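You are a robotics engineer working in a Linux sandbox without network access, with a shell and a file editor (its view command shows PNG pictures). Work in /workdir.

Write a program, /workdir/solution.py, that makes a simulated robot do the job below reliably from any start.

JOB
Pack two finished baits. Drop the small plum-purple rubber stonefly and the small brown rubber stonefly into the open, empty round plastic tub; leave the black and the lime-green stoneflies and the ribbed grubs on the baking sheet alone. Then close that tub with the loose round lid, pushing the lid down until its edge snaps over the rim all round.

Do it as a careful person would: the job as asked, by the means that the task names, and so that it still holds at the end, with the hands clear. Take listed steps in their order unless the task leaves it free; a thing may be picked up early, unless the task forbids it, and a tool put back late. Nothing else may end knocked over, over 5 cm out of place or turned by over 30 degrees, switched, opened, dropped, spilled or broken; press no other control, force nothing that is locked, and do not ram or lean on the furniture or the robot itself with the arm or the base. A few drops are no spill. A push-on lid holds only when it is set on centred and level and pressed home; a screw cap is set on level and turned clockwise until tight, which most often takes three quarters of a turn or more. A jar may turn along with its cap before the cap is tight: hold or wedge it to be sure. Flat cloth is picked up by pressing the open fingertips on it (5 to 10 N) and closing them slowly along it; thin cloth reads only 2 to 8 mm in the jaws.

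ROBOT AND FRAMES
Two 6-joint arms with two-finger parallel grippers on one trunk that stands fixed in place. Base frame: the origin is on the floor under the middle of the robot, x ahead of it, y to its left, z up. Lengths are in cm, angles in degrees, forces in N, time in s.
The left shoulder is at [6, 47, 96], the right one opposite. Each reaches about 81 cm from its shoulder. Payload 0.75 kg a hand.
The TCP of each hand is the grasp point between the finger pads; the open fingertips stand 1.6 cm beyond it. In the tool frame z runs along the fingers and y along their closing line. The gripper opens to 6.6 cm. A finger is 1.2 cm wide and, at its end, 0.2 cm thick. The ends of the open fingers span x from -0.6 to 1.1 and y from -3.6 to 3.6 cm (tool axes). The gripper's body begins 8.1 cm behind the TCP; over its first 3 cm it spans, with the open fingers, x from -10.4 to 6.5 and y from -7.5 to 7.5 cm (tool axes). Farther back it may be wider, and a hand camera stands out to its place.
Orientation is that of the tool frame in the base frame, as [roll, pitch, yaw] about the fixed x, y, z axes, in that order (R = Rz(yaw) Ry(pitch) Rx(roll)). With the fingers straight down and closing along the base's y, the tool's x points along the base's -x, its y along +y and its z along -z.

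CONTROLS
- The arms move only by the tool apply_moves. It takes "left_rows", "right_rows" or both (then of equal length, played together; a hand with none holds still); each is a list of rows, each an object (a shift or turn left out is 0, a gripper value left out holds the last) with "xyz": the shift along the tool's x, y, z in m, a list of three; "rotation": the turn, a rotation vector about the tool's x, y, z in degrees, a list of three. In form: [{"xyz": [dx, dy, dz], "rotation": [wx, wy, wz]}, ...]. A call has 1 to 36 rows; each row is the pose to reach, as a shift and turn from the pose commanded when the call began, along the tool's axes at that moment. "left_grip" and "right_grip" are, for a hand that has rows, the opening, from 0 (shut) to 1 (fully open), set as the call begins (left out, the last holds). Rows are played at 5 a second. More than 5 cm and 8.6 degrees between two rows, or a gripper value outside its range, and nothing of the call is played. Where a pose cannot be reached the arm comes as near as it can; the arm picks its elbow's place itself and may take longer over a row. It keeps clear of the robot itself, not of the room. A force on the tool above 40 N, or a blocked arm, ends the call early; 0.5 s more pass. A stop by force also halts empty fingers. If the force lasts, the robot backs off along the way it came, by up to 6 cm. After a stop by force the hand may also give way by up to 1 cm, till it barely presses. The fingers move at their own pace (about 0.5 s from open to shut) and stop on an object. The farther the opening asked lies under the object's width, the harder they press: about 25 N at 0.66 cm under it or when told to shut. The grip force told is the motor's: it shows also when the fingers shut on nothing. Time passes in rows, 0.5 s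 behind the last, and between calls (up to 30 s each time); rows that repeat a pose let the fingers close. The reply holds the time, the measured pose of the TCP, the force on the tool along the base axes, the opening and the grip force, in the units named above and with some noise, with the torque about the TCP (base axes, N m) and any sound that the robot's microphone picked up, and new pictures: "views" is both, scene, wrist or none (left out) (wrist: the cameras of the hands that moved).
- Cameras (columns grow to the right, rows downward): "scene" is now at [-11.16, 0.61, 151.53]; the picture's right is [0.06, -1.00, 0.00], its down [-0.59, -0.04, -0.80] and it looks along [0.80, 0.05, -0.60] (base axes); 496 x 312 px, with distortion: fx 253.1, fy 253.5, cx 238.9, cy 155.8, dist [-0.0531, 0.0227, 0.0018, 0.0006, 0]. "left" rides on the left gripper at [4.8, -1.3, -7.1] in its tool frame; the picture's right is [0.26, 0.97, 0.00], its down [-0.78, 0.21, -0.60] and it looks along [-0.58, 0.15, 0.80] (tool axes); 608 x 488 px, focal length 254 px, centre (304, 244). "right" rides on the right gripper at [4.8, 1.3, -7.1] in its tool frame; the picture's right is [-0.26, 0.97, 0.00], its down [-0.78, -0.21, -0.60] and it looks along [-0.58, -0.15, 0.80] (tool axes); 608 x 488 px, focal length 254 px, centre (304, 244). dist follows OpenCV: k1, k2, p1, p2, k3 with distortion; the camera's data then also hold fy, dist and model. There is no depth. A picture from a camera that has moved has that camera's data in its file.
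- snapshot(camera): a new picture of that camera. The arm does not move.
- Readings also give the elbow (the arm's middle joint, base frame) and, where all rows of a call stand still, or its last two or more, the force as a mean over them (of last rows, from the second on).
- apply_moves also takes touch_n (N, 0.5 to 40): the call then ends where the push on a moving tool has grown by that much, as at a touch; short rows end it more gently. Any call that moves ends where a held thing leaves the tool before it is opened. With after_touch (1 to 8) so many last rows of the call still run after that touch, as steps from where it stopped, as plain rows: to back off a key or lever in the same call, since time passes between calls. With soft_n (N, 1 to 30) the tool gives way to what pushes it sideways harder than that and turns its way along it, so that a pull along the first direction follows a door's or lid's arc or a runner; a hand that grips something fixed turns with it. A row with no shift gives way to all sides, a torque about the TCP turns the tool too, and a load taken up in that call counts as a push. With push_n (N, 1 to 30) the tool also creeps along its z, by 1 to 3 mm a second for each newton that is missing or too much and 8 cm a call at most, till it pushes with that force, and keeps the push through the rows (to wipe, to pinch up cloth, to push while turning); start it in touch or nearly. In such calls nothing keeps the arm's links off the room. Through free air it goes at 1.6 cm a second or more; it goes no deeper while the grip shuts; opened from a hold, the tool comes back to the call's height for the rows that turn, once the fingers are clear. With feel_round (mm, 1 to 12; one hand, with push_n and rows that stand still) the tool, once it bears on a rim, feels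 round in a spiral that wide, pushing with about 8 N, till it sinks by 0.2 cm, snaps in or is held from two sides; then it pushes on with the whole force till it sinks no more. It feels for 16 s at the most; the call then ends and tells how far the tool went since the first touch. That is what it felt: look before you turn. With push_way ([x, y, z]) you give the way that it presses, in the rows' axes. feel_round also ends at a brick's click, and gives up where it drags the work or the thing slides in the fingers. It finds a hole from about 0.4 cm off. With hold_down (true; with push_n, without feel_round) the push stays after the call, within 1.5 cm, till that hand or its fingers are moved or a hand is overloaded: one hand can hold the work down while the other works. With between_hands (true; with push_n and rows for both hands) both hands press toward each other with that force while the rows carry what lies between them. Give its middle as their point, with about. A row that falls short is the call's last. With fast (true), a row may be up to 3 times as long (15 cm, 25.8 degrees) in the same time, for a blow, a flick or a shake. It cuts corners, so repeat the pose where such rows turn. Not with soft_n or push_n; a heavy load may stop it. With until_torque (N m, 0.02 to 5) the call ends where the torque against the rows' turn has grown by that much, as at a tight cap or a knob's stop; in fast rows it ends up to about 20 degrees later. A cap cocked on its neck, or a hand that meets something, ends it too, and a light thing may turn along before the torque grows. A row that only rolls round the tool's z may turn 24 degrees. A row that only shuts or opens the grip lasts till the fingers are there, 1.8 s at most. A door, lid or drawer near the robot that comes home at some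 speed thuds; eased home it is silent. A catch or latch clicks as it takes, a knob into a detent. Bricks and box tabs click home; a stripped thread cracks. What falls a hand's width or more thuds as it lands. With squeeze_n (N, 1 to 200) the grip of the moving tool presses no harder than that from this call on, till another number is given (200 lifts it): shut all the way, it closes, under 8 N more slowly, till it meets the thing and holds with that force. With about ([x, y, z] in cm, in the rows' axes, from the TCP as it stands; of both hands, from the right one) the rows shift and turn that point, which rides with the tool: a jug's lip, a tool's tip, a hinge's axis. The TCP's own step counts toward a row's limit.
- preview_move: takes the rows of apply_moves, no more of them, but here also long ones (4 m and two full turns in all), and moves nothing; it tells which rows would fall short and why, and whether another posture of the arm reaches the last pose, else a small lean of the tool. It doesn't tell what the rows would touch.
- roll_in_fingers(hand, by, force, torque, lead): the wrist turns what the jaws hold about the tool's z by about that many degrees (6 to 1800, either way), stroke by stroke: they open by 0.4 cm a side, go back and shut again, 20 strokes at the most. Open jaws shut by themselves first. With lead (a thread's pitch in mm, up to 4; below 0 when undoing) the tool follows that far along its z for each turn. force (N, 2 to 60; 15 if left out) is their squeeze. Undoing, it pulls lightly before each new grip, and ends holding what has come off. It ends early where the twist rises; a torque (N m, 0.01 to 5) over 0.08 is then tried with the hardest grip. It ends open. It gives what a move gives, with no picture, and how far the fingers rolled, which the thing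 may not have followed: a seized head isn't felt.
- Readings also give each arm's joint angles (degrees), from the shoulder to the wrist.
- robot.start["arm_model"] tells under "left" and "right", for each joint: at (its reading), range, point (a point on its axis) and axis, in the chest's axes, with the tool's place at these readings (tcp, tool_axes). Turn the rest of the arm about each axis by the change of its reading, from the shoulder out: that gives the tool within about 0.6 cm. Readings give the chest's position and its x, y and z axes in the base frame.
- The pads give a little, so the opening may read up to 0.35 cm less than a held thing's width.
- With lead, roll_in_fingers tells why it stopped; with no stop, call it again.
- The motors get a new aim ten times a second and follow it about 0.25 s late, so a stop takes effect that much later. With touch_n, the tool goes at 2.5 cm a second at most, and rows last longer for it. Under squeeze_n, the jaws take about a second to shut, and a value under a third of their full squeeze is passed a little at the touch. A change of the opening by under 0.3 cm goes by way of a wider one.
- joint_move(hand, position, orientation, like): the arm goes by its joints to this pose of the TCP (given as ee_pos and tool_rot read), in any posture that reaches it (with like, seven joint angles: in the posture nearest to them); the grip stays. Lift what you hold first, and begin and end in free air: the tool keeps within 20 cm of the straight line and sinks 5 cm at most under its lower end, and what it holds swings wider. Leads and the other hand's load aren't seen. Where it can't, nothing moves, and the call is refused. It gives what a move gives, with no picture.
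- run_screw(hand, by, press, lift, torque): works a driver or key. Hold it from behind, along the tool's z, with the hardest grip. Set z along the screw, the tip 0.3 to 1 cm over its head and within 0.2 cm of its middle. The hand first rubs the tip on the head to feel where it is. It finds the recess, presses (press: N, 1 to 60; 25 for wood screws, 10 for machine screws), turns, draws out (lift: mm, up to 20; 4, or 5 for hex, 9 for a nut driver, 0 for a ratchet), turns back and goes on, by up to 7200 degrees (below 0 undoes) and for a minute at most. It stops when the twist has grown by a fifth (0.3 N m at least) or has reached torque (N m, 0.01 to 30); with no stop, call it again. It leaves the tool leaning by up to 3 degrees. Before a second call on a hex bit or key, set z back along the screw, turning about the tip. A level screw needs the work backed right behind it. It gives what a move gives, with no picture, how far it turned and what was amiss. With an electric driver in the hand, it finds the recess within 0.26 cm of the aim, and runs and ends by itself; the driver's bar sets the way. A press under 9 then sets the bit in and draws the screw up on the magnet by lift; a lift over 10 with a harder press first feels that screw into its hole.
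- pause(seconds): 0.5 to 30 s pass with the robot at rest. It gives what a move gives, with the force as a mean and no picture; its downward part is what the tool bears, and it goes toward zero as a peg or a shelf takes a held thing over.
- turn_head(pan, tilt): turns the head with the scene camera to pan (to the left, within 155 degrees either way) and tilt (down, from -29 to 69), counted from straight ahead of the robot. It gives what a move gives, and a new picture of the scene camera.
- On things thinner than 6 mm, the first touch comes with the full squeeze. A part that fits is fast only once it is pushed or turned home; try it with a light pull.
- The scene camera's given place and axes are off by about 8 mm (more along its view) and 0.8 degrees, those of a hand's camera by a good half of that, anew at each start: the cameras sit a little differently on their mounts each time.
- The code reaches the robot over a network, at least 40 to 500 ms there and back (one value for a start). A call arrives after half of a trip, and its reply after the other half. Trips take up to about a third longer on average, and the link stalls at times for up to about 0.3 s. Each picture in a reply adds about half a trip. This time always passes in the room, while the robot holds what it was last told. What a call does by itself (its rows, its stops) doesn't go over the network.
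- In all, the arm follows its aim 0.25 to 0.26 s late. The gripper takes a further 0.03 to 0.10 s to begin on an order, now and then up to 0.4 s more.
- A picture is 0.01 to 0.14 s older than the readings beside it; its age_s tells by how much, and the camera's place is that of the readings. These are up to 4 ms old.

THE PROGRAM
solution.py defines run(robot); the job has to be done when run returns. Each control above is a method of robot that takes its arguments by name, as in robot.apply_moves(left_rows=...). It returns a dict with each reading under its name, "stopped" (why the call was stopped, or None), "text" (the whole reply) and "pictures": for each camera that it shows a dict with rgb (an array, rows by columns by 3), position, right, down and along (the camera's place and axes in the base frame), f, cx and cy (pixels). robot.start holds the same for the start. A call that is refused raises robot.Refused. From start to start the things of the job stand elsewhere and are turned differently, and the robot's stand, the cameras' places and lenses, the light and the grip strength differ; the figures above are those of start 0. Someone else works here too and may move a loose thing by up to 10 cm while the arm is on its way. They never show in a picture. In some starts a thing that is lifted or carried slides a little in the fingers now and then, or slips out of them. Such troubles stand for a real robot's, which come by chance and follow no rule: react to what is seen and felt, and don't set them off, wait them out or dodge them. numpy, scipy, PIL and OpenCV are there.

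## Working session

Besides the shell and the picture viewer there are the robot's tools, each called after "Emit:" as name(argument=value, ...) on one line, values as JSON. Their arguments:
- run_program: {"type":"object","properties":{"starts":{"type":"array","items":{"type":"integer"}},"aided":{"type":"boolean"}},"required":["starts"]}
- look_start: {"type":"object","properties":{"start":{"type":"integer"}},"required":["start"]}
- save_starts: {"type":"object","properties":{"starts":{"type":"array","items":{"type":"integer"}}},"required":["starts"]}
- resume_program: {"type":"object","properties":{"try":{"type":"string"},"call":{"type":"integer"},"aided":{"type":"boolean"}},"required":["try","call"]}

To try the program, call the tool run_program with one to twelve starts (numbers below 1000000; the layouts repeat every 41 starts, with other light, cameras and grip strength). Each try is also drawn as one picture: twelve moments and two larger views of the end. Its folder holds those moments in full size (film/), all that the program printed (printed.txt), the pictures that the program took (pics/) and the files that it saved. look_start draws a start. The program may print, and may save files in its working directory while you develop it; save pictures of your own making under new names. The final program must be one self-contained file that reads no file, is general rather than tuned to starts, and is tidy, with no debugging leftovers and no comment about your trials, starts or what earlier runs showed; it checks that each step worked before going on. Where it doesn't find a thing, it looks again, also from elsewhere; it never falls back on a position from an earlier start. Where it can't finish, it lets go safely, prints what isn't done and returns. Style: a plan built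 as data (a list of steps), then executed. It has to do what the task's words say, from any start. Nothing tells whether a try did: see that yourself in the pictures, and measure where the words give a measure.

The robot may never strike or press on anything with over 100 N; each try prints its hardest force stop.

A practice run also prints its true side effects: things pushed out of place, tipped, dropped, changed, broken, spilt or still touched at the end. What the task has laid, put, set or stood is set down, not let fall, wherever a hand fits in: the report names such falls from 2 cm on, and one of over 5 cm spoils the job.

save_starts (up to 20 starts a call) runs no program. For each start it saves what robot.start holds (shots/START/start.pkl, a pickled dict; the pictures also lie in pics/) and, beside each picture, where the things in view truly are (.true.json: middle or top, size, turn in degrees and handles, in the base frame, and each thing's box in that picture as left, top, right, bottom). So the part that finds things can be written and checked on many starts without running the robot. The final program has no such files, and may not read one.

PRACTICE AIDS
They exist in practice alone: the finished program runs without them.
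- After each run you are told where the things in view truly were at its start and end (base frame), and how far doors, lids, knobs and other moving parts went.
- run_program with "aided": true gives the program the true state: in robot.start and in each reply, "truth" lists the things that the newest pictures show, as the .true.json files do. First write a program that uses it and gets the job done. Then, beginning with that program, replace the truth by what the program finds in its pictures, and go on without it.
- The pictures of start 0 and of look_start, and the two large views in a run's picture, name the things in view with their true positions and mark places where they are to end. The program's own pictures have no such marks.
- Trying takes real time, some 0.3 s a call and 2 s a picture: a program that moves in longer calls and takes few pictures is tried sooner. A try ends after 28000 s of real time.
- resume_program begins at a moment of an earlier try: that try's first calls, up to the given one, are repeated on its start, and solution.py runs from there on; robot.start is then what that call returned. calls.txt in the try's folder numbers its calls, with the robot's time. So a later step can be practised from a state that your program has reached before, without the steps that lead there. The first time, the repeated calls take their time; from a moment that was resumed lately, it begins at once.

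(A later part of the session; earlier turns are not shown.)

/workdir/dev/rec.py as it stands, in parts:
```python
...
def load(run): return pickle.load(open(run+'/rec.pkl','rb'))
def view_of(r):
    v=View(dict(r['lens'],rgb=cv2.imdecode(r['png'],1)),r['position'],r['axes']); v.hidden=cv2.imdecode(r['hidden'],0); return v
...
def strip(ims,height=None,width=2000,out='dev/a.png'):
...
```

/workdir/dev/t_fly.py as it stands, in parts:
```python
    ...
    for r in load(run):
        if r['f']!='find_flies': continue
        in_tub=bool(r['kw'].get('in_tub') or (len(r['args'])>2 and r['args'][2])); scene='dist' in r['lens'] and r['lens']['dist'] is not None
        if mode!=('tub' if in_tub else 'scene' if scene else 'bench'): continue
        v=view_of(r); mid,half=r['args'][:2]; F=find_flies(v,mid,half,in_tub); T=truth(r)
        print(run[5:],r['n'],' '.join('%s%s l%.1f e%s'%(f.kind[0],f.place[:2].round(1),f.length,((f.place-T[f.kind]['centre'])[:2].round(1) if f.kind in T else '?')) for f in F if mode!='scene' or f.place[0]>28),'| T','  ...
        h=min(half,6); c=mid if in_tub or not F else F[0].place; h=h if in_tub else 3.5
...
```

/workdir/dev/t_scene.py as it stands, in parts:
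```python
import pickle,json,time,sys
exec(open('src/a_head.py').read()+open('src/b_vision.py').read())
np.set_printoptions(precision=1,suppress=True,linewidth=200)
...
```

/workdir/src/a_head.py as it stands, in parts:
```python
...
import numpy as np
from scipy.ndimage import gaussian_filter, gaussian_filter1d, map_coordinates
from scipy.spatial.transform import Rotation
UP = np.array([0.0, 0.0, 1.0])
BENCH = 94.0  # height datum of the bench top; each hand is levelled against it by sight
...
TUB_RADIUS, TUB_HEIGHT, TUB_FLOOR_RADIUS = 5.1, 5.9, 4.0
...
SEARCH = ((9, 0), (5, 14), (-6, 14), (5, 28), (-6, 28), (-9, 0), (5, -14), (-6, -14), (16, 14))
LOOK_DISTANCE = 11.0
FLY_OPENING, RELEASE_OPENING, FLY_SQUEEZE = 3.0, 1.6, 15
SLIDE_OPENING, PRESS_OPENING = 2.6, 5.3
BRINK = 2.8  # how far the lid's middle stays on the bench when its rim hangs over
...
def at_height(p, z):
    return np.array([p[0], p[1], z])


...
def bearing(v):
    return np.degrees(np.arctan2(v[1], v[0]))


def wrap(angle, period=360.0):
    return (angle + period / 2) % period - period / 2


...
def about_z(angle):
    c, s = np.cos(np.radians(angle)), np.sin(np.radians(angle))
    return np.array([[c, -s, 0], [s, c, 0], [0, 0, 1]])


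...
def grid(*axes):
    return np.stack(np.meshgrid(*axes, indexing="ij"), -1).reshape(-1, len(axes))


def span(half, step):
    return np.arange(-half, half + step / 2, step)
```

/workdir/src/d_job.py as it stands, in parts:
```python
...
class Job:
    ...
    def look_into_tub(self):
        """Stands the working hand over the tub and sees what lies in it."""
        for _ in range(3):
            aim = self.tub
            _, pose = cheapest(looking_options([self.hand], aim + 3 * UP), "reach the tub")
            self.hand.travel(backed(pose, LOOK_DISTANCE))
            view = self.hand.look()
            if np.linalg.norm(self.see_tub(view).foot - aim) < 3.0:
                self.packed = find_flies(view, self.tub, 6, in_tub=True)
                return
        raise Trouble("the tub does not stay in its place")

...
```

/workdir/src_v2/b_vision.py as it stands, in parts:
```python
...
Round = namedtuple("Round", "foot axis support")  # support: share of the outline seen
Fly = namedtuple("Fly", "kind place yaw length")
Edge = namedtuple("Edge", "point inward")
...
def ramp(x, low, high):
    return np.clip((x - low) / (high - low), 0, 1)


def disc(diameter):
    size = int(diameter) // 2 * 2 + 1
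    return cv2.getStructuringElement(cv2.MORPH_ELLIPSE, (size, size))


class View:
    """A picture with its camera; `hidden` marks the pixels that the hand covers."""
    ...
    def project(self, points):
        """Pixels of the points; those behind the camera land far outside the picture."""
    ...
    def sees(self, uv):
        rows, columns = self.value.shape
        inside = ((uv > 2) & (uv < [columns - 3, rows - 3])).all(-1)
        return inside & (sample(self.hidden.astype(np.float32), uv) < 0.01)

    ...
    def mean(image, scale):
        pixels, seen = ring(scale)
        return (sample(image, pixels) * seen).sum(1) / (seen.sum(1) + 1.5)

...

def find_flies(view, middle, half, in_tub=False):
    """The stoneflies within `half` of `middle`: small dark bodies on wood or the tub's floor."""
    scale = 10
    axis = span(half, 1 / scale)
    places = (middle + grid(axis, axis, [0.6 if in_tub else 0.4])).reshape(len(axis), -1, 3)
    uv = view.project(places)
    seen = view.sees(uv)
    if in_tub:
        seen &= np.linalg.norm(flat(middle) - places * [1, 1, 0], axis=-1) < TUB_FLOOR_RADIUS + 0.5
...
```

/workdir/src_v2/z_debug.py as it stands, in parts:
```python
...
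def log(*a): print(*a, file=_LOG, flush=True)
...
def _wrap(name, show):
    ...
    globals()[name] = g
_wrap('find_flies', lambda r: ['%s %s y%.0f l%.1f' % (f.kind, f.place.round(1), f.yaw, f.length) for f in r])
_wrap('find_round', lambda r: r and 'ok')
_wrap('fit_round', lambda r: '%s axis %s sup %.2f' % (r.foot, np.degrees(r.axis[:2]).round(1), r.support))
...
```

View /workdir/dev/a.png

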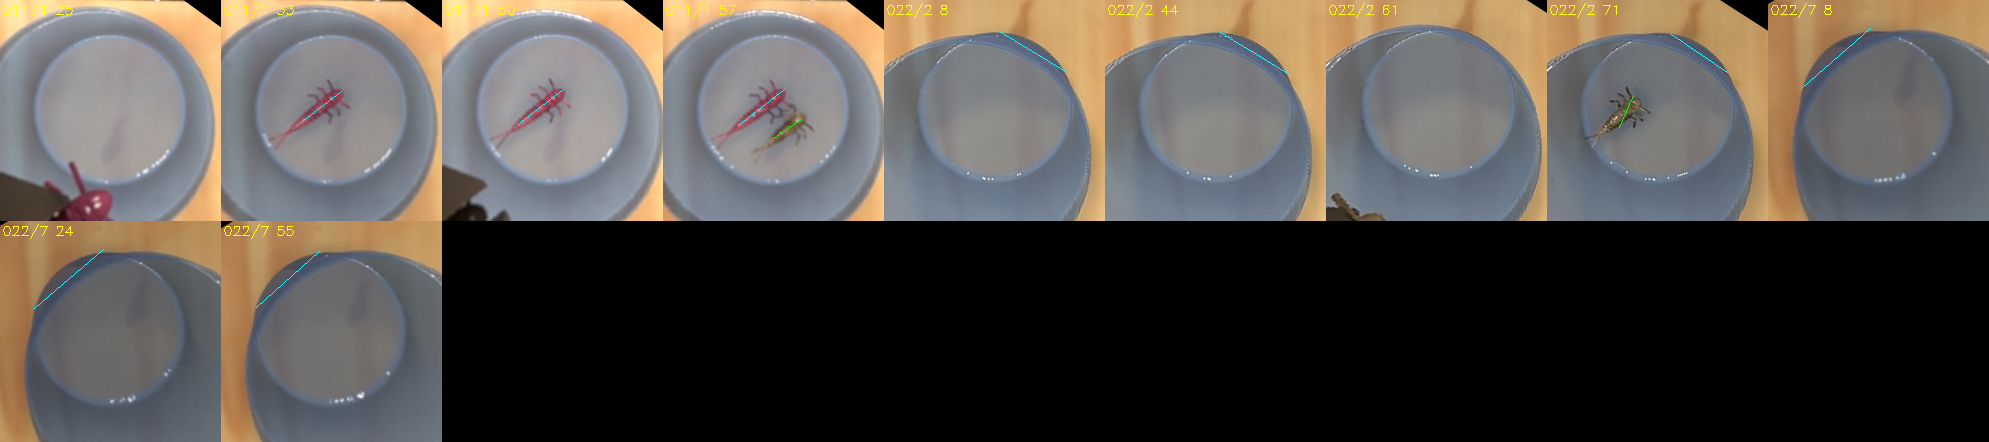

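```bash
cd /workdir && python3 - <<'E'
p='src/b_vision.py'; s=open(p).read()
old=s[s.index('def find_flies'):]
new='''def top_view(view, middle, half):
    """The level square round `middle` as if seen from above: places, colours, wood, seen."""
    axis = span(half, 1 / TOP_SCALE)
    places = (middle + grid(axis, axis, [0.0])).reshape(len(axis), -1, 3)
    uv = np.clip(view.project(places), -10, 2000).astype(np.float32)
    colours, wood = (cv2.remap(image.astype(np.float32), uv, None, cv2.INTER_LINEAR)
                     for image in (view.rgb, view.wood))
    return places, cv2.GaussianBlur(colours, (0, 0), 1.0) + 5, wood, view.sees(uv)


def fly_at(kind, points, height):
    spreads, ways = np.linalg.eigh(np.cov(points[:, :2].T))
    return Fly(kind, at_height(points.mean(0), height), bearing(ways[:, 1]), *np.sqrt(12 * spreads))


def find_flies(view, middle, half):
    """The stoneflies within `half` of `middle`: small dark bodies on the wood."""
    places, top, wood, seen = top_view(view, middle + 0.4 * UP, half)
    ratio = top / cv2.morphologyEx(top, cv2.MORPH_CLOSE, disc(1.9 * TOP_SCALE))
    dark = (1 - ratio[..., :2].min(2)) * seen
    count, labels = cv2.connectedComponents((dark > 0.2).astype(np.uint8))
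    flies = []
    for label in np.flatnonzero(np.bincount(labels.ravel(), minlength=count) > 40)[1:]:
        blob = labels == label
        depth = np.percentile(dark[blob], 90)
        body = cv2.morphologyEx((blob & (dark > 0.6 * depth)).astype(np.uint8),
                                cv2.MORPH_OPEN, disc(5))
        if depth < 0.27 or not 0.5 < body.sum() / TOP_SCALE ** 2 < 5.0:
            continue
        around = (cv2.dilate(body, disc(2.4 * TOP_SCALE)) > 0) & ~blob & seen
        red, green, blue = ratio[body > 0].mean(0)
        plum = ((red + blue) / 2 - green) / (1 - green) > 0.22
        fly = fly_at("plum" if plum else "brown", places[body > 0], middle[2])
        if around.sum() > 100 and wood[around].mean() > 0.7 and fly.width < 2 and 1.3 < fly.length < 5:
            flies.append(fly)
    return flies


def find_flies_in_tub(view, foot):
    """The stoneflies in the tub, by how their colours differ from its floor's."""
    places, top, _, seen = top_view(view, foot + 0.7 * UP, TUB_FLOOR_RADIUS)
    floor = seen & (np.linalg.norm((places - foot)[..., :2], axis=-1) < TUB_FLOOR_RADIUS - 0.2)
    if not floor.any():
        return []
    red, green, blue = np.log(top[floor] / np.median(top[floor], axis=0)).T
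    patches = {"plum": (red - green > 0.3) & (blue > green - 0.05),
               "brown": (green - blue > 0.13) & (green < -0.1)}
    return [fly_at(kind, places[floor][patch], foot[2]) for kind, patch in patches.items()
            if patch.sum() / TOP_SCALE ** 2 > 0.3]
'''
s=s.replace(old,new).replace('Fly = namedtuple("Fly", "kind place yaw length")','Fly = namedtuple("Fly", "kind place yaw width length")')
open(p,'w').write(s)
p='src/a_head.py'; s=open(p).read()
s=s.replace("LOOK_DISTANCE = 11.0\n","LOOK_DISTANCE = 11.0\nTOP_SCALE = 10  # pixels per cm in pictures turned into views from above\n")
open(p,'w').write(s)
p='src/d_job.py'; s=open(p).read()
s=s.replace("find_flies(view, self.tub, 6, in_tub=True)","find_flies_in_tub(view, self.tub)")
open(p,'w').write(s)
p='src/z_debug.py'; s=open(p).read()
s=s.replace("_wrap('find_round',","_wrap('find_flies_in_tub', lambda r: ['%s %s l%.1f' % (f.kind, f.place.round(1), f.length) for f in r])\n_wrap('find_round',")
s=s.replace("for f in r])\n_wrap('find_flies_in_tub'","for f in r if f.place[0] > 28])\n_wrap('find_flies_in_tub'")
open(p,'w').write(s)
p='dev/t_fly.py'; s=open(p).read()
s=s.replace("if r['f']!='find_flies': continue","if not r['f'].startswith('find_flies'): continue\n        if r['f']!='find_flies': r['args']=[r['args'][0],6,True]")
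s=s.replace("F=find_flies(v,mid,half,in_tub)","F=find_flies_in_tub(v,mid) if in_tub else find_flies(v,mid,half)")
s=s.replace("'%s%s l%.1f e%s'%(f.kind[0],f.place[:2].round(1),f.length,","'%s l%.1f w%.1f e%s'%(f.kind[0],f.length,f.width,")
open(p,'w').write(s)
E
python3 dev/t_fly.py tub runs/011_start1 runs/022_start2 runs/022_start7;  python3 dev/t_fly.py bench runs/011_start1 runs/022_start2 runs/022_start7
```

```text
011_start1 25  | T 
011_start1 33 p l3.2 w0.7 e[-1.  -0.5] | T p
011_start1 50 p l3.1 w0.7 e[-1.  -0.6] | T p
011_start1 57 p l3.2 w0.6 e[-1.  -0.6] b l2.3 w0.6 e[-1.  -0.8] | T p b
022_start2 8  | T 
022_start2 44  | T 
022_start2 61  | T 
022_start2 71 b l2.2 w0.7 e[-1.3 -0.6] | T b
022_start7 8  | T 
022_start7 24  | T 
022_start7 55  | T 
011_start1 7 b l2.1 w1.1 e[-0.3 -1. ] p l2.5 w0.9 e[-0.7 -0.3] | T p b
011_start1 9 b l2.3 w0.9 e[-0.3 -1. ] p l2.9 w0.9 e[-0.7 -0.4] | T p b
011_start1 14 p l3.0 w0.9 e[-1.   0.1] | T p
011_start1 18 b l1.5 w1.0 e[ 2.7 -6.4] | T p
011_start1 35 b l2.1 w1.0 e[-0.5 -1. ] | T b
011_start1 37 b l2.1 w0.9 e[-0.5 -1.1] | T b
011_start1 40 b l2.2 w1.0 e[-0.4 -0.8] | T b
011_start1 43 b l2.4 w1.0 e[-0.3 -0.6] | T b
022_start2 10 b l2.0 w1.0 e[-0.9 -1.4] p l2.7 w0.6 e[-0.6 -0.6] | T p b
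022_start2 12 b l4.0 w0.8 e[-12.6  -1.9] b l2.2 w1.0 e[-0.8 -1.5] p l2.6 w0.9 e[-0.6 -1. ] | T p b
022_start2 15 b l2.2 w1.0 e[-0.6 -1. ] | T b
022_start2 18 b l2.0 w1.3 e[-0.4 -0.1] | T b
022_start2 24 b l3.6 w1.8 e[-0.1  0.1] | T b
022_start2 30 b l2.0 w0.9 e[-0.6 -0.9] | T b
022_start2 46 b l2.4 w1.1 e[-1. -1.] p l2.2 w0.8 e[-0.5 -0.7] | T p b
022_start2 48 b l2.3 w1.1 e[-0.9 -1. ] p l2.5 w0.8 e[-0.5 -0.8] | T p b
022_start2 51 b l2.3 w1.2 e[-0.8 -0.6] | T b
022_start2 54 b l2.0 w1.1 e[-0.7 -0.3] | T b
022_start7 11 p l3.2 w0.9 e[ 0.1 -0.6] b l2.4 w0.8 e[ 0.2 -0.1] | T p b
022_start7 13 b l2.7 w0.5 e[ -3.7 -12. ] b l3.5 w0.6 e[-4.1 -4.1] b l2.6 w0.8 e[0.5 0.1] | T p b
022_start7 16  | T 
022_start7 28 p l3.1 w0.9 e[ 0.  -0.8] b l2.4 w0.6 e[-0.  -0.3] | T p
022_start7 30  | T b
022_start7 33  | T b
022_start7 36 b l2.5 w1.1 e[-0.4 -0.1] | T b
022_start7 42 b l1.8 w0.9 e[-0.7 -0.2] | T b
022_start7 59 p l3.1 w0.9 e[ 0.1 -0.8] | T p
022_start7 61 b l2.5 w1.2 e[ 0.5 -0.3] | T b
022_start7 63 b l2.8 w0.7 e[ 0.5 -0.1] | T b
022_start7 66 b l2.1 w1.2 e[ 0.2 -0.1] | T b
022_start7 69 b l4.1 w0.4 e[0.1 3.7] b l2.6 w1.0 e[-0.9  0.1] | T b
022_start7 75 b l3.4 w0.7 e[-1.4  3.9] b l3.5 w1.2 e[-0.9  0.2] | T b
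```

View /workdir/dev/a.png

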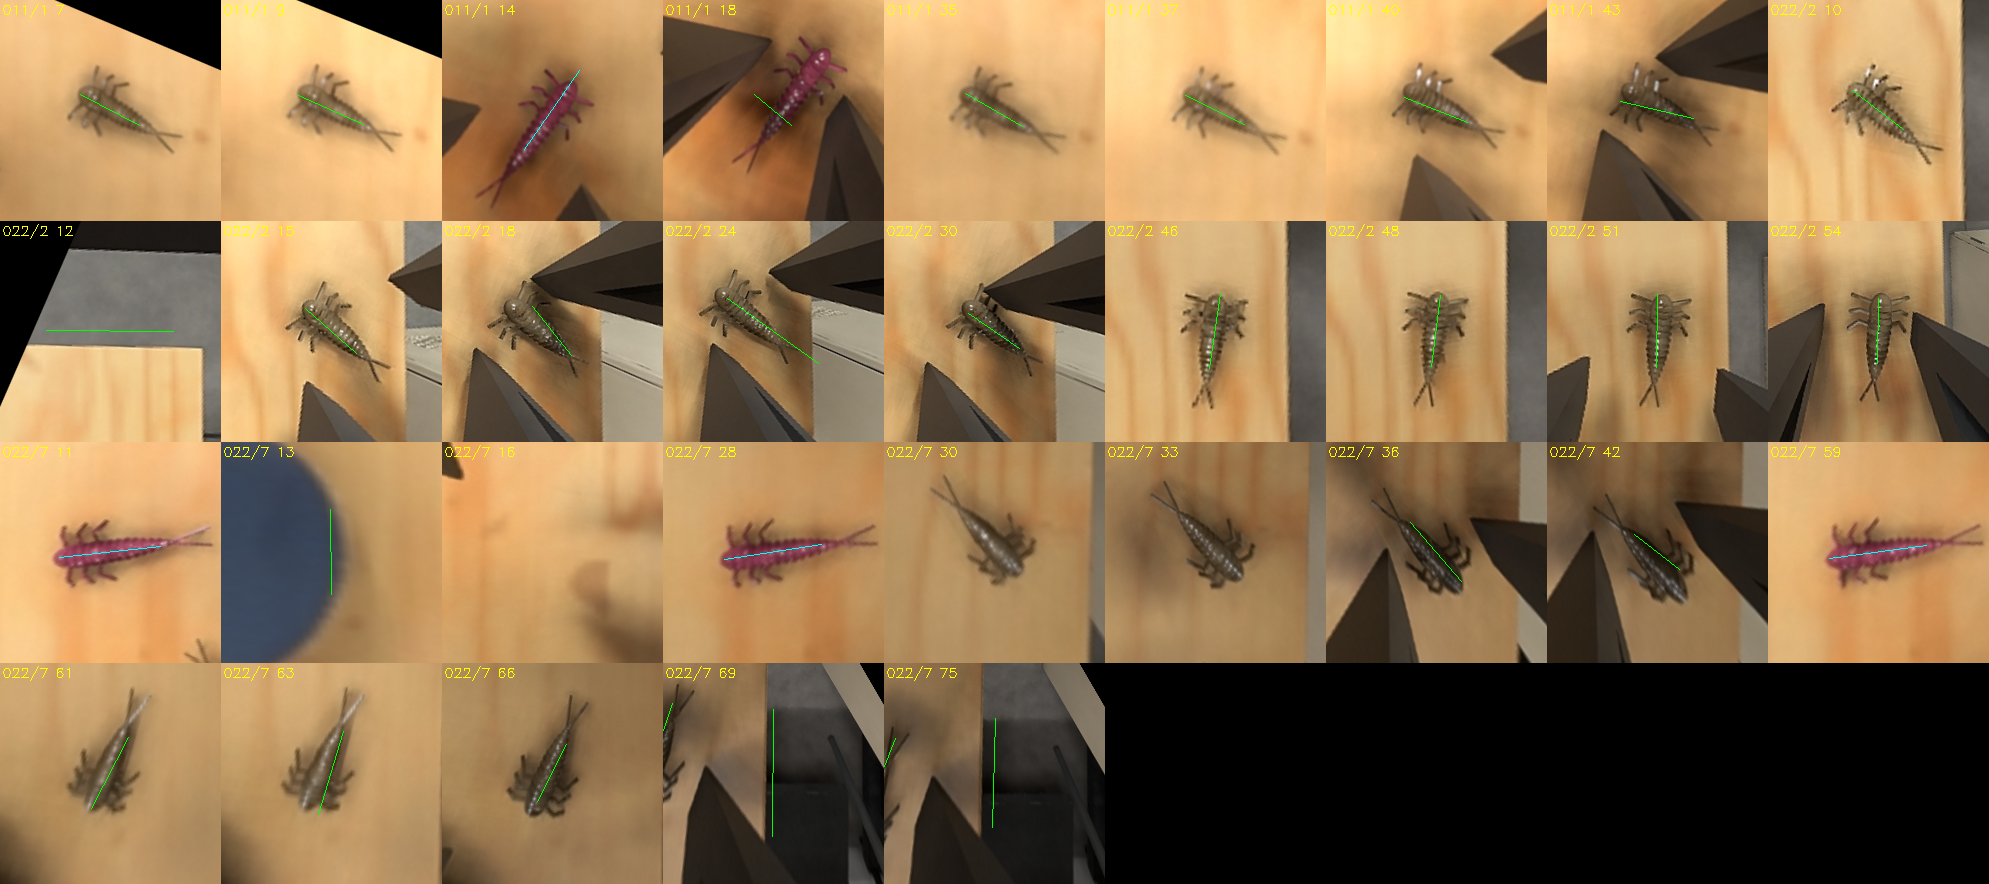

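```bash
cd /workdir && python3 - <<'E'
p='src/b_vision.py'; s=open(p).read()
old=s[s.index('def find_flies(view'):s.index('def find_flies_in_tub')]
new='''def find_flies(view, middle, half):
    """The stoneflies within `half` of `middle`: small, sharply dark bodies with wood all round."""
    places, top, wood, seen = top_view(view, middle + 0.4 * UP, half)
    shade, blobs = top[..., :2].mean(2), []
    for level in np.log(view.wood_value) - np.arange(0.2, 2.0, 0.1):
        dark = cv2.morphologyEx((shade < level).astype(np.uint8), cv2.MORPH_OPEN, disc(5))
        _, labels, stats, _ = cv2.connectedComponentsWithStats(dark)
        for label in np.flatnonzero((stats[:, 4] > 80) & (stats[:, 4] < 450)):
            left, upper, width, height, area = stats[label]
            box = np.s_[max(upper - 9, 0):upper + height + 9, max(left - 9, 0):left + width + 9]
            body = labels[box] == label
            away = distance_transform_edt(~body)
            ring = (away > 2) & (away < 7) & seen[box]
            if ring.sum() < 100 or not seen[box][body].all() or wood[box][ring].mean() < 0.7:
                continue
            red, green, blue = top[box][ring].mean(0) - top[box][body].mean(0)
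            kind = "plum" if green - (red + blue) / 2 > 0.22 * green else "brown"
            fly, contrast = fly_at(kind, places[box][body], middle[2]), (red + green) / 2
            if 0.22 < contrast < 1.5 and 1.6 < fly.length < 4.5 and fly.width < 0.7 * fly.length:
                blobs.append((contrast * area ** 0.5, fly))
    flies = []
    for _, fly in sorted(blobs, key=lambda blob: -blob[0]):
        if all(np.linalg.norm(fly.place - other.place) > 1.5 for other in flies):
            flies.append(fly)
    return flies


'''
s=s.replace(old,new)
s=s.replace("return places, cv2.GaussianBlur(colours, (0, 0), 1.0) + 5, wood, view.sees(uv)","return places, np.log(cv2.GaussianBlur(colours, (0, 0), 1.0) + 5), wood, view.sees(uv)")
s=s.replace("places, colours, wood, seen.","places, log colours, wood, seen.")
s=s.replace("red, green, blue = np.log(top[floor] / np.median(top[floor], axis=0)).T","red, green, blue = (top[floor] - np.median(top[floor], axis=0)).T")
open(p,'w').write(s)
p='src/a_head.py'; s=open(p).read()
s=s.replace("from scipy.ndimage import gaussian_filter, gaussian_filter1d, map_coordinates","from scipy.ndimage import (distance_transform_edt, gaussian_filter, gaussian_filter1d,\n                           map_coordinates)")
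open(p,'w').write(s)
E
python3 dev/t_fly.py bench runs/011_start1 runs/022_start2 runs/022_start7
cat > dev/t_scenefly.py <<'E'
import sys; sys.path.insert(0,'dev')
from rec import *
for s in range(30):
    d=pickle.load(open(f'shots/{s}/start.pkl','rb')); T={}
    for c in ['scene','left','right']:
        for t in json.load(open(f'shots/{s}/pics/000_{c}.true.json'))['things']: T[t['name']]=t
    vis={t['name'] for t in json.load(open(f'shots/{s}/pics/000_scene.true.json'))['things'] if 'box' in t}
    t0=time.time(); v=View(d['pictures']['scene']); o=[s]
    for f in find_flies(v,np.array([45,10,BENCH]),35):
        if f.place[0]<25: continue
        near=[k for k in('plum','brown') if k+' stonefly' in T and np.linalg.norm(f.place-T[k+' stonefly']['centre'])<4.5]
        o+=[f.kind[0]+('='+''.join(k[0] for k in near) if near else str(f.place[:2].round()))]
    print(*o,'| vis',*[k[0] for k in('plum','brown') if k+' stonefly' in vis],'%.1fs'%(time.time()-t0),end=' ;; ')
E
python3 dev/t_scenefly.py
```

```text
011_start1 7 b l2.4 w1.5 e[-0.3 -1. ] p l3.4 w1.3 e[-0.6 -0.4] | T p b
011_start1 9 p l3.5 w1.4 e[-0.6 -0.4] b l2.6 w1.6 e[-0.3 -1. ] | T p b
011_start1 14 p l3.8 w1.2 e[-0.2 -0.4] b l1.8 w1.0 e[-0.6 -1.4] | T p
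011_start1 18  | T p
011_start1 35 b l2.7 w1.4 e[-0.4 -0.9] | T b
011_start1 37 b l2.8 w1.5 e[-0.5 -1. ] | T b
011_start1 40 b l2.7 w1.4 e[-0.3 -0.7] | T b
011_start1 43 b l2.4 w1.1 e[-0.3 -0.6] | T b
022_start2 10 p l2.8 w1.5 e[-0.3 -0.5] b l2.4 w1.5 e[-0.9 -1.4] | T p b
022_start2 12 b l2.9 w1.7 e[-0.8 -1.5] | T p b
022_start2 15 b l2.3 w1.1 e[-0.6 -1. ] | T b
022_start2 18  | T b
022_start2 24 b l1.8 w0.8 e[0.1 0.7] | T b
022_start2 30  | T b
022_start2 46 p l2.8 w1.6 e[-0.2 -0.5] b l3.0 w1.5 e[-0.8 -1. ] | T p b
022_start2 48 p l2.9 w1.5 e[-0.2 -0.7] b l2.9 w1.5 e[-0.7 -1.1] | T p b
022_start2 51 b l2.6 w1.5 e[-0.7 -0.6] | T b
022_start2 54 b l2.0 w1.2 e[-0.7 -0.3] | T b
022_start7 11 p l3.1 w1.3 e[ 0.1 -0.7] b l2.4 w1.3 e[ 0.3 -0. ] | T p b
022_start7 13 p l3.5 w1.1 e[ 0.6 -0.5] b l2.7 w1.4 e[0.6 0.2] p l3.3 w0.7 e[ 1.  -7.9] | T p b
022_start7 16  | T 
022_start7 28 b l2.9 w1.7 e[ 0.2 -0.3] p l3.3 w1.4 e[ 0.1 -0.8] b l2.4 w0.7 e[1.3 3.4] | T p
022_start7 30  | T b
022_start7 33  | T b
022_start7 36 b l2.8 w1.6 e[-0.6 -0.3] | T b
022_start7 42 b l2.3 w1.5 e[-0.6 -0.2] | T b
022_start7 59 p l3.2 w1.4 e[ 0.1 -0.8] b l2.1 w0.7 e[-3.5  3.5] | T p
022_start7 61 b l2.6 w1.6 e[ 0.5 -0.4] | T b
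022_start7 63 b l2.4 w1.6 e[ 0.5 -0.4] | T b
022_start7 66 b l3.5 w1.2 e[3.9 4.1] b l3.0 w1.6 e[ 0.1 -0.1] | T b
022_start7 69 b l2.4 w1.2 e[-0.9  0. ] | T b
022_start7 75  | T b
0 b[ 56. -22.] b[27.  5.] b=b b[36. 30.] b[49. 32.] b[ 37. -20.] | vis b 0.4s ;; 1 b[76. -5.] b[ 70. -12.] p=p b[ 73. -12.] b[67. -5.] b[ 68. -12.] b=b b[70. -5.] b[ 77. -13.] b[72. -5.] b[ 78. -13.] b[78. -6.] b[ 80. -13.] | vis p 0.4s ;; 2 p=p b=b b[ 78. -16.] b[ 75. -15.] b[ 71. -16.] b[80. -9.] b[70. -9.] b[ 73. -16.] b[ 76. -17.] b[ 27. -14.] b[74. -9.] b[78. -9.] | vis b 0.4s ;; 3 b=b b[ 66. -12.] p=p b[66. -5.] b[ 72. -12.] b[76. -5.] b[ 70. -12.] b[ 69. -12.] b[70. -5.] b[53.  9.] | vis b 0.4s ;; 4 b[48. 16.] b[68. -5.] b=b | vis 0.4s ;; 5 p=p b[76. -9.] b=b b[ 72. -17.] b[ 73. -10.] b[ 70. -17.] b[ 74. -16.] b[ 76. -16.] b[71. -8.] b[ 80. -17.] b[80. -9.] | vis p b 0.4s ;; 6 b=p b[ 71. -12.] b[ 67. -13.] b[ 77. -12.] b[68. -6.] b=b b[78. -5.] b[ 75. -12.] b[71. -5.] b[74. -5.] | vis 0.4s ;; 7 p=p b=b b[ 28. -13.] | vis p b 0.4s ;; 8 b=p b[ 33. -21.] b=b b[29.  4.] | vis 0.3s ;; 9 b[ 79. -16.] b[ 74. -16.] b[73. -8.] b[ 26. -13.] b[78. -9.] b=b b[76. -9.] b[30.  1.] b[80. -9.] | vis b 0.4s ;; 10 p=p b=b b[27.  6.] | vis 0.4s ;; 11 b[ 68. -12.] b[ 72. -11.] b=p b=b b[69. -5.] b[ 74. -13.] b[71. -5.] b[74. -5.] b[ 76. -12.] b[67. -5.] | vis p b 0.4s ;; 12 p=p b[ 73. -13.] b=b b[ 77. -13.] b[ 71. -13.] b[79. -5.] b[26.  5.] b[73. -5.] b[26.  1.] | vis p 0.4s ;; 13 p=p b=b b[ 65. -24.] b[ 72. -24.] b[ 66. -24.] b[ 68. -24.] b[ 70. -24.] b[ 76. -24.] b[ 74. -24.] | vis p 0.3s ;; 14 b[79. -7.] b[71. -6.] b[68. -6.] p=p b[66. -6.] b[ 64. -13.] b[ 76. -13.] b=b b[ 70. -13.] b[ 66. -13.] b[75. -7.] b[ 74. -13.] b[ 72. -13.] b[ 68. -13.] b[64. -6.] b[77. -7.] b[77.  3.] b[ 78. -14.] b[70. -6.] b[73.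 -6.] | vis p b 0.5s ;; 15 b=pb b=b b[ 25. -15.] | vis p 0.4s ;; 16 b[28. -6.] p=p | vis 0.4s ;; 17 b=p b[77. -8.] b[ 75. -16.] b[67. -7.] b[ 70. -15.] b[80. -8.] b[ 68. -15.] | vis b 0.4s ;; 18 p=p b[ 29. -24.] b[54. 16.] b[ 26. -22.] | vis p 0.4s ;; 19 b[ 77. -14.] b[ 73. -14.] p=p b[ 75. -14.] b[77. -7.] b[75. -7.] b=b b[ 79. -15.] b[79. -6.] b[72. -6.] | vis p 0.4s ;; 20 p=p b[ 71. -12.] b=b b[75. -5.] b[71. -4.] b[ 76. -12.] b[ 70. -12.] b[77. -5.] b[ 74. -12.] b[69. -4.] b[26.  1.] b[ 79. -12.] b[73. -4.] b[26.  5.] | vis 0.4s ;; 21 b=b | vis b 0.4s ;; 22 b=b p=p b[72. -8.] b[77. -9.] b[74. -1.] b[70. -8.] b[76. -1.] b[78. -1.] b[74. -8.] b[72. -0.] | vis p 0.4s ;; 23 p=p b=b | vis p b 0.4s ;; 24 p=p b=b | vis p b 0.4s ;; 25 p=p b=b b[68. -4.] b[ 70. -12.] b[ 67. -12.] b[80. -5.] b[72. -5.] b[ 72. -12.] b[ 74. -12.] b[74. -4.] b[ 69. -12.] b[70. -4.] b[ 78. -12.] b[66. -4.] b[ 76. -11.] b[76. -4.] b[79.  5.] | vis 0.4s ;; 26 p=p b=b b[26. 14.] | vis p b 0.4s ;; 27 p=p b[73. -9.] | vis p 0.4s ;; 28 b=p | vis p 0.3s ;; 29 b[ 27. -13.] b=b b[ 76. -17.] b[ 78. -16.] b[ 73. -17.] p=p b[73. -9.] b[ 80. -17.] | vis 0.4s ;; 
```

View /workdir/dev/a.png

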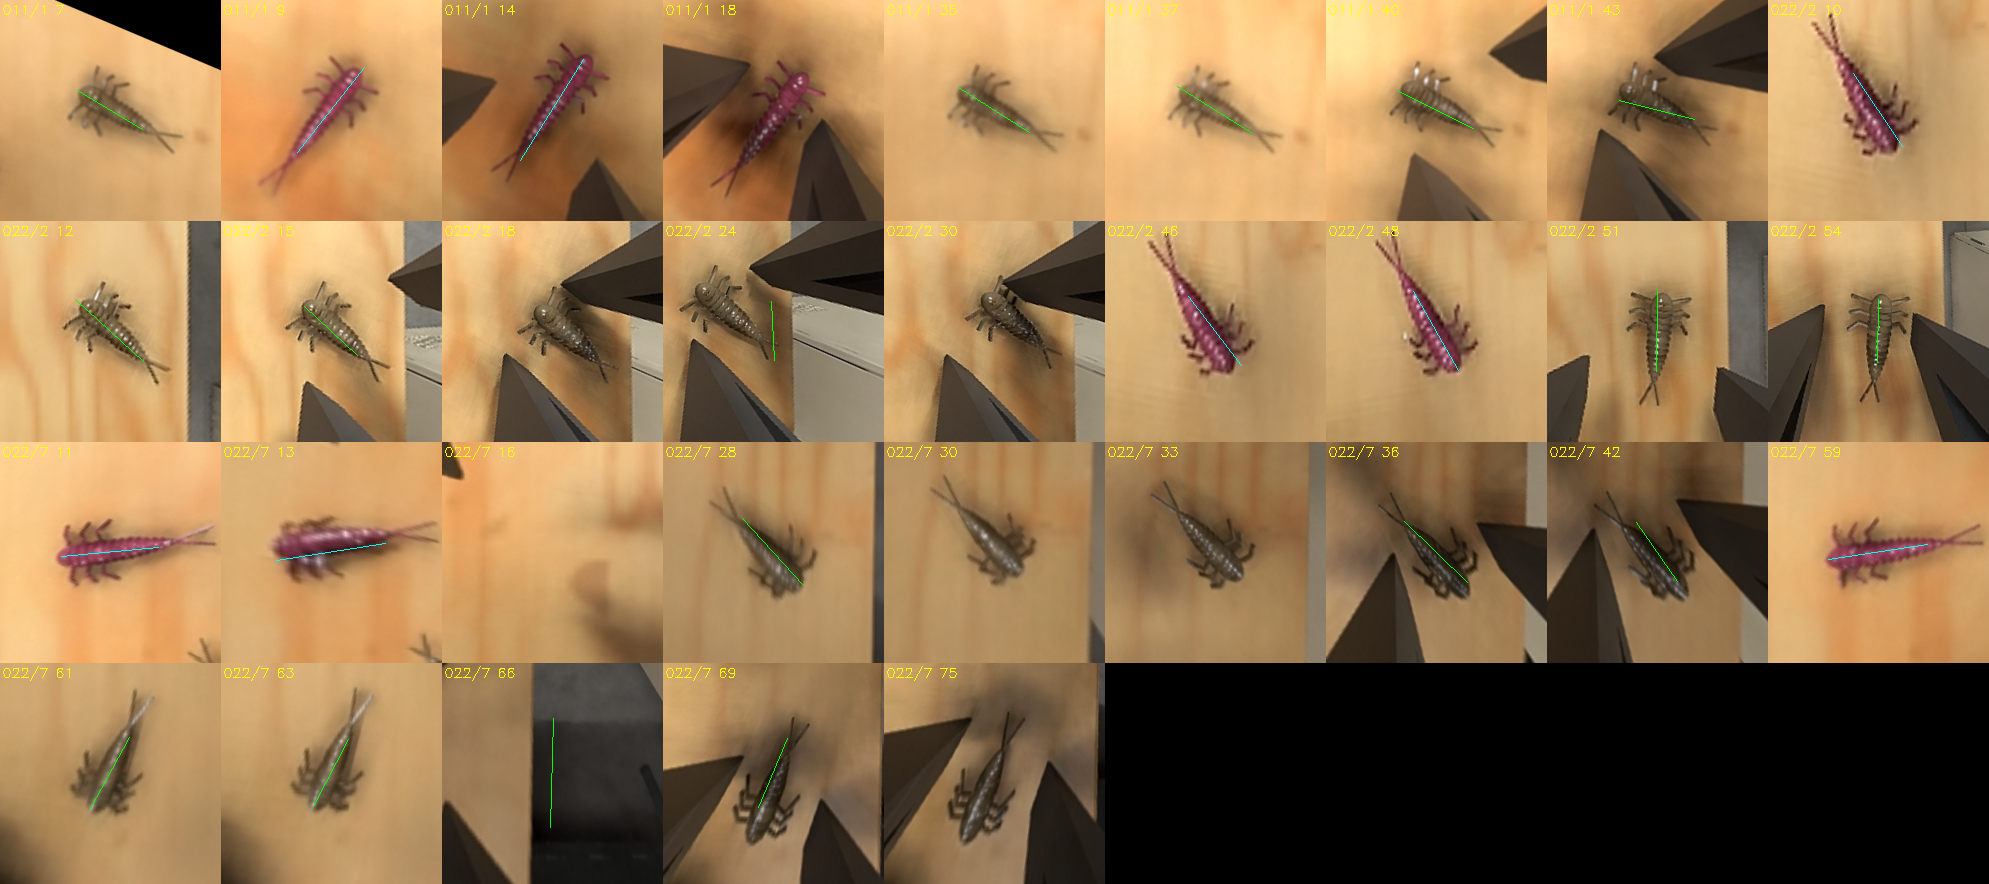

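```bash
cd /workdir && cat > dev/t3.py <<'E'
import sys; sys.path.insert(0,'dev')
from rec import *
ims=[]
for r in load('runs/022_start7'):
    if r['f']=='find_flies' and r['n'] in (13,28,30,33,66):
        v=view_of(r); mid,half=r['args'][:2]
        places, top, wood, seen = top_view(v, mid + 0.4 * UP, half)
        print(r['n'],v.wood_warmth,v.wood_value,mid,half,seen.mean())
        a=np.clip(np.exp(top)[...,::-1],0,255).astype(np.uint8); b=np.dstack([wood*255,wood*255,seen*255]).astype(np.uint8)
        ims.append(cv2.resize(np.vstack([a,b]),(380,760)))
strip(ims)
E
python3 dev/t3.py
```

```text
13 0.29115227 213.63536 [49.39  7.88 94.  ] 12 0.7617981784060192
28 0.3069294 197.53186 [44.26  3.41 94.  ] 14 0.7326781575714594
30 0.29599035 188.0658 [56.23 13.47 94.  ] 12 0.8193557273462923
33 0.30209243 181.30774 [55.99 13.67 94.  ] 5 0.9017743358494266
66 0.29168794 196.29053 [61.36 13.25 94.  ] 5 0.9020684246642486
```

View /workdir/dev/a.png

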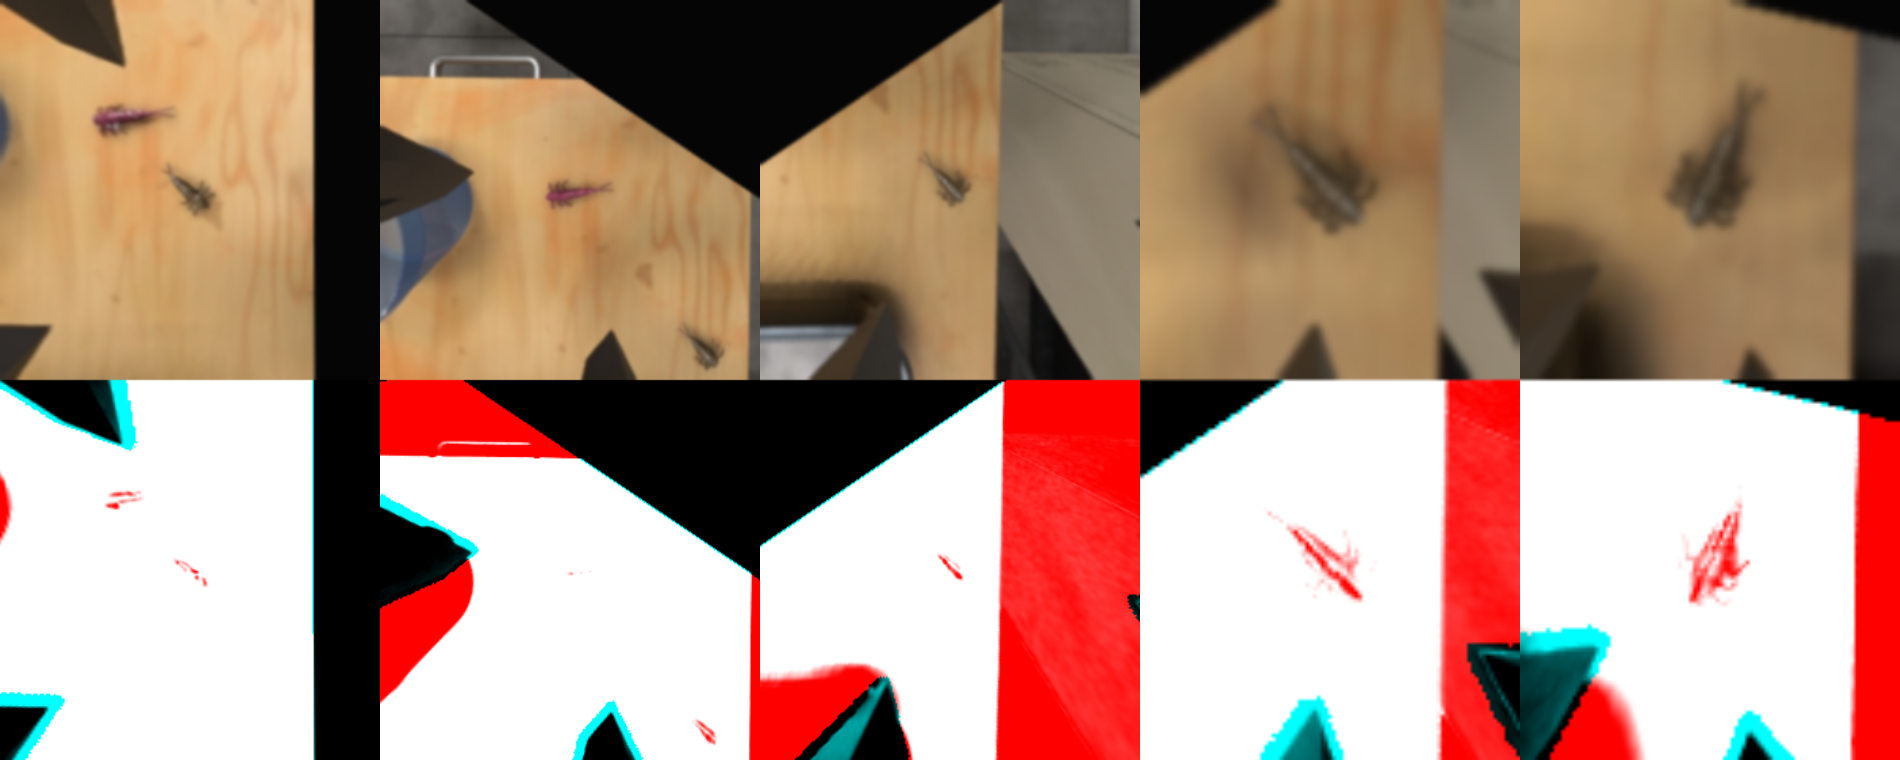

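```bash
cd /workdir && python3 - <<'E'
p='src/b_vision.py'; s=open(p).read()
open('dev/ladder.txt','w').write(s)
old=s[s.index('def find_flies(view'):s.index('def find_flies_in_tub')]
new='''def match_oval(image, weight, yaw):
    """How like a fly's oval along `yaw` the image is at each place, and how strongly so."""
    axis = span(2.4, 1 / TOP_SCALE)
    along, across = (grid(axis, axis) @ about_z(yaw)[:2, :2]).T.reshape(2, len(axis), -1)
    oval = ramp(np.hypot(along / 1.5, across / 0.55), 1.3, 0.6)
    window = ramp(np.hypot(along / 2.4, across / 1.5), 1.0, 0.8)

    def total(values, kernel):
        return cv2.filter2D(values * weight, -1, (kernel * window / window.sum()).astype(np.float32),
                            borderType=cv2.BORDER_CONSTANT)

    share = np.maximum(total(1, 1), 0.01)
    mean, oval_mean = total(image, 1) / share, total(1, oval) / share
    joint = total(image, oval) / share - mean * oval_mean
    spread = abs(total(image ** 2, 1) / share - mean ** 2) + 1e-3
    oval_spread = abs(total(1, oval ** 2) / share - oval_mean ** 2) + 1e-3
    return joint / np.sqrt(spread * oval_spread) * (share > 0.75), joint / oval_spread


def find_flies(view, middle, half):
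    """The stoneflies within `half` of `middle`: small dark ovals with wood all round."""
    places, top, wood, seen = top_view(view, middle + 0.4 * UP, half + 2)
    dark, weight, yaws = -top[..., :2].mean(2), seen.astype(np.float32), np.arange(0, 180, 15)
    likeness, depth = np.array([match_oval(dark, weight, yaw) for yaw in yaws]).transpose(1, 0, 2, 3)
    best = (likeness * (depth > 0.2)).max(0)
    flies = []
    for row, column in np.argwhere((best > 0.55) & (best == cv2.dilate(best, disc(3 * TOP_SCALE)))):
        away = np.linalg.norm(places - places[row, column], axis=-1)
        core, ring = seen & (away < 0.5), seen & (away > 1.4) & (away < 2.0)
        red, green, blue = np.median(top[ring], axis=0) - top[core].mean(0)
        kind = "plum" if green - (red + blue) / 2 > 0.22 * green else "brown"
        k = likeness[:, row, column].argmax()
        grain = (dark - cv2.GaussianBlur(dark, (0, 0), 2))[seen & (away < 1)].std()
        if wood[ring].mean() > 0.8:
            flies.append(Fly(kind, at_height(places[row, column], middle[2]), yaws[k], (best[row, column], depth[k, row, column], grain), 2.5))
    return flies


'''
s=s.replace(old,new)
open(p,'w').write(s)
p='dev/t_fly.py'; s=open(p).read()
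s=s.replace("'%s l%.1f w%.1f e%s'%(f.kind[0],f.length,f.width,","'%s %s y%d e%s'%(f.kind[0],np.array(f.width),wrap(f.yaw-T.get(f.kind,{}).get('yaw',0),180),")
open(p,'w').write(s)
E
time python3 dev/t_fly.py bench runs/011_start1 runs/022_start2 runs/022_start7 | sed 's/  */ /g'
```

```text
011_start1 7 b [0.85 0.53 0.05] y-2 e[-0.2 -0.9] p [0.85 0.5 0.06] y6 e[-0.7 -0.3] | T p b
011_start1 9 b [0.85 0.53 0.06] y-2 e[-0.3 -1. ] p [0.83 0.49 0.05] y-9 e[-0.8 -0.3] | T p b
011_start1 14 b [0.81 0.52 0.06] y-2 e[-0.3 -0.7] p [0.7 0.34 0.06] y6 e[-0.2 -0.3] | T p
011_start1 18 b [0.8 0.49 0.07] y13 e[-0.4 -0.8] b [0.61 0.36 0.08] y-17 e[ 2.6 -6.5] | T p
011_start1 35 b [0.86 0.54 0.06] y-2 e[-0.4 -0.8] | T b
011_start1 37 b [0.86 0.52 0.06] y-2 e[-0.5 -1.1] | T b
011_start1 40 b [0.85 0.56 0.06] y-2 e[-0.3 -0.6] | T b
011_start1 43 b [0.83 0.58 0.07] y13 e[-0.2 -0.5] | T b
022_start2 10 b [0.84 0.53 0.07] y-2 e[-0.9 -1.3] p [0.82 0.72 0.11] y3 e[-0.4 -0.5] | T p b
022_start2 12 b [0.85 0.56 0.07] y-2 e[-0.7 -1.5] p [0.82 0.52 0.09] y3 e[-0.3 -0.8] | T p b
022_start2 15 b [0.8 0.53 0.08] y-2 e[-0.5 -0.9] | T b
022_start2 18 b [0.72 0.52 0.09] y-17 e[-0.4 -0. ] | T b
022_start2 24 b [0.56 0.43 0.09] y-2 e[-0.6 -1.1] | T b
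022_start2 30 b [0.83 0.73 0.11] y-2 e[-0.4 -0.7] | T b
022_start2 46 b [0.8 0.54 0.07] y-7 e[-0.9 -0.9] p [0.81 0.65 0.1 ] y3 e[-0.1 -0.5] | T p b
022_start2 48 b [0.8 0.53 0.06] y-7 e[-0.7 -1. ] p [0.79 0.59 0.11] y3 e[-0.2 -0.6] | T p b
022_start2 51 b [0.81 0.53 0.07] y8 e[-0.7 -0.6] b [0.85 0.22 0.02] y8 e[ 2.9 -2.2] | T b
022_start2 54 b [0.77 0.46 0.08] y8 e[-0.5 -0.3] | T b
022_start7 11 p [0.79 0.59 0.07] y-9 e[ 0.1 -0.8] b [0.88 0.58 0.07] y-2 e[ 0.3 -0.1] | T p b
022_start7 13 p [0.79 0.7 0.12] y6 e[ 0.6 -0.5] b [0.86 0.66 0.09] y-2 e[0.7 0.2] b [0.55 0.38 0.03] y43 e[13.8 -0.3] | T p b
022_start7 16 b [0.76 0.52 0.08] y45 e[-11.1 -7.9] b [0.69 0.21 0.02] y45 e[-7.1 -2.1] b [0.63 0.39 0.13] y-15 e[-1.4 -1.4] | T 
022_start7 28 p [0.79 0.55 0.07] y6 e[ 0.1 -0.9] b [0.8 0.61 0.1 ] y0 e[ 0.2 -0.3] | T p
022_start7 30 b [0.73 0.46 0.08] y0 e[-0.1 -0.1] b [0.58 0.38 0.01] y-30 e[ 8.6 -3.1] | T b
022_start7 33 b [0.7 0.41 0.07] y15 e[-0.5 -0.1] b [0.66 0.8 0.04] y45 e[ 6.5 -5.2] | T b
022_start7 36 b [0.59 0.3 0.02] y-15 e[-3.1 -2.4] b [0.71 0.65 0.1 ] y0 e[-0.6 -0.3] | T b
022_start7 42 b [0.69 0.28 0.02] y-15 e[-4. -3.4] b [0.67 0.31 0.03] y30 e[-2.9 1. ] b [0.78 0.69 0.11] y0 e[-0.8 -0.3] | T b
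022_start7 59 p [0.8 0.57 0.07] y6 e[ 0.1 -1. ] b [0.76 0.27 0.04] y-23 e[-1.3 -0.2] | T p
022_start7 61 b [0.76 0.55 0.09] y7 e[ 0.5 -0.3] | T b
022_start7 63 b [0.77 0.53 0.08] y7 e[ 0.5 -0.2] | T b
022_start7 66 b [0.77 0.62 0.08] y7 e[ 0.2 -0.1] | T b
022_start7 69 b [0.8 0.66 0.1 ] y7 e[-0.8 0.1] | T b
022_start7 75 b [0.62 0.31 0.06] y-68 e[-2.7 0.7] b [0.7 0.55 0.11] y-8 e[-0.2 -0.1] | T b
real	0m21.646s
user	0m21.316s
sys	0m0.257s
```

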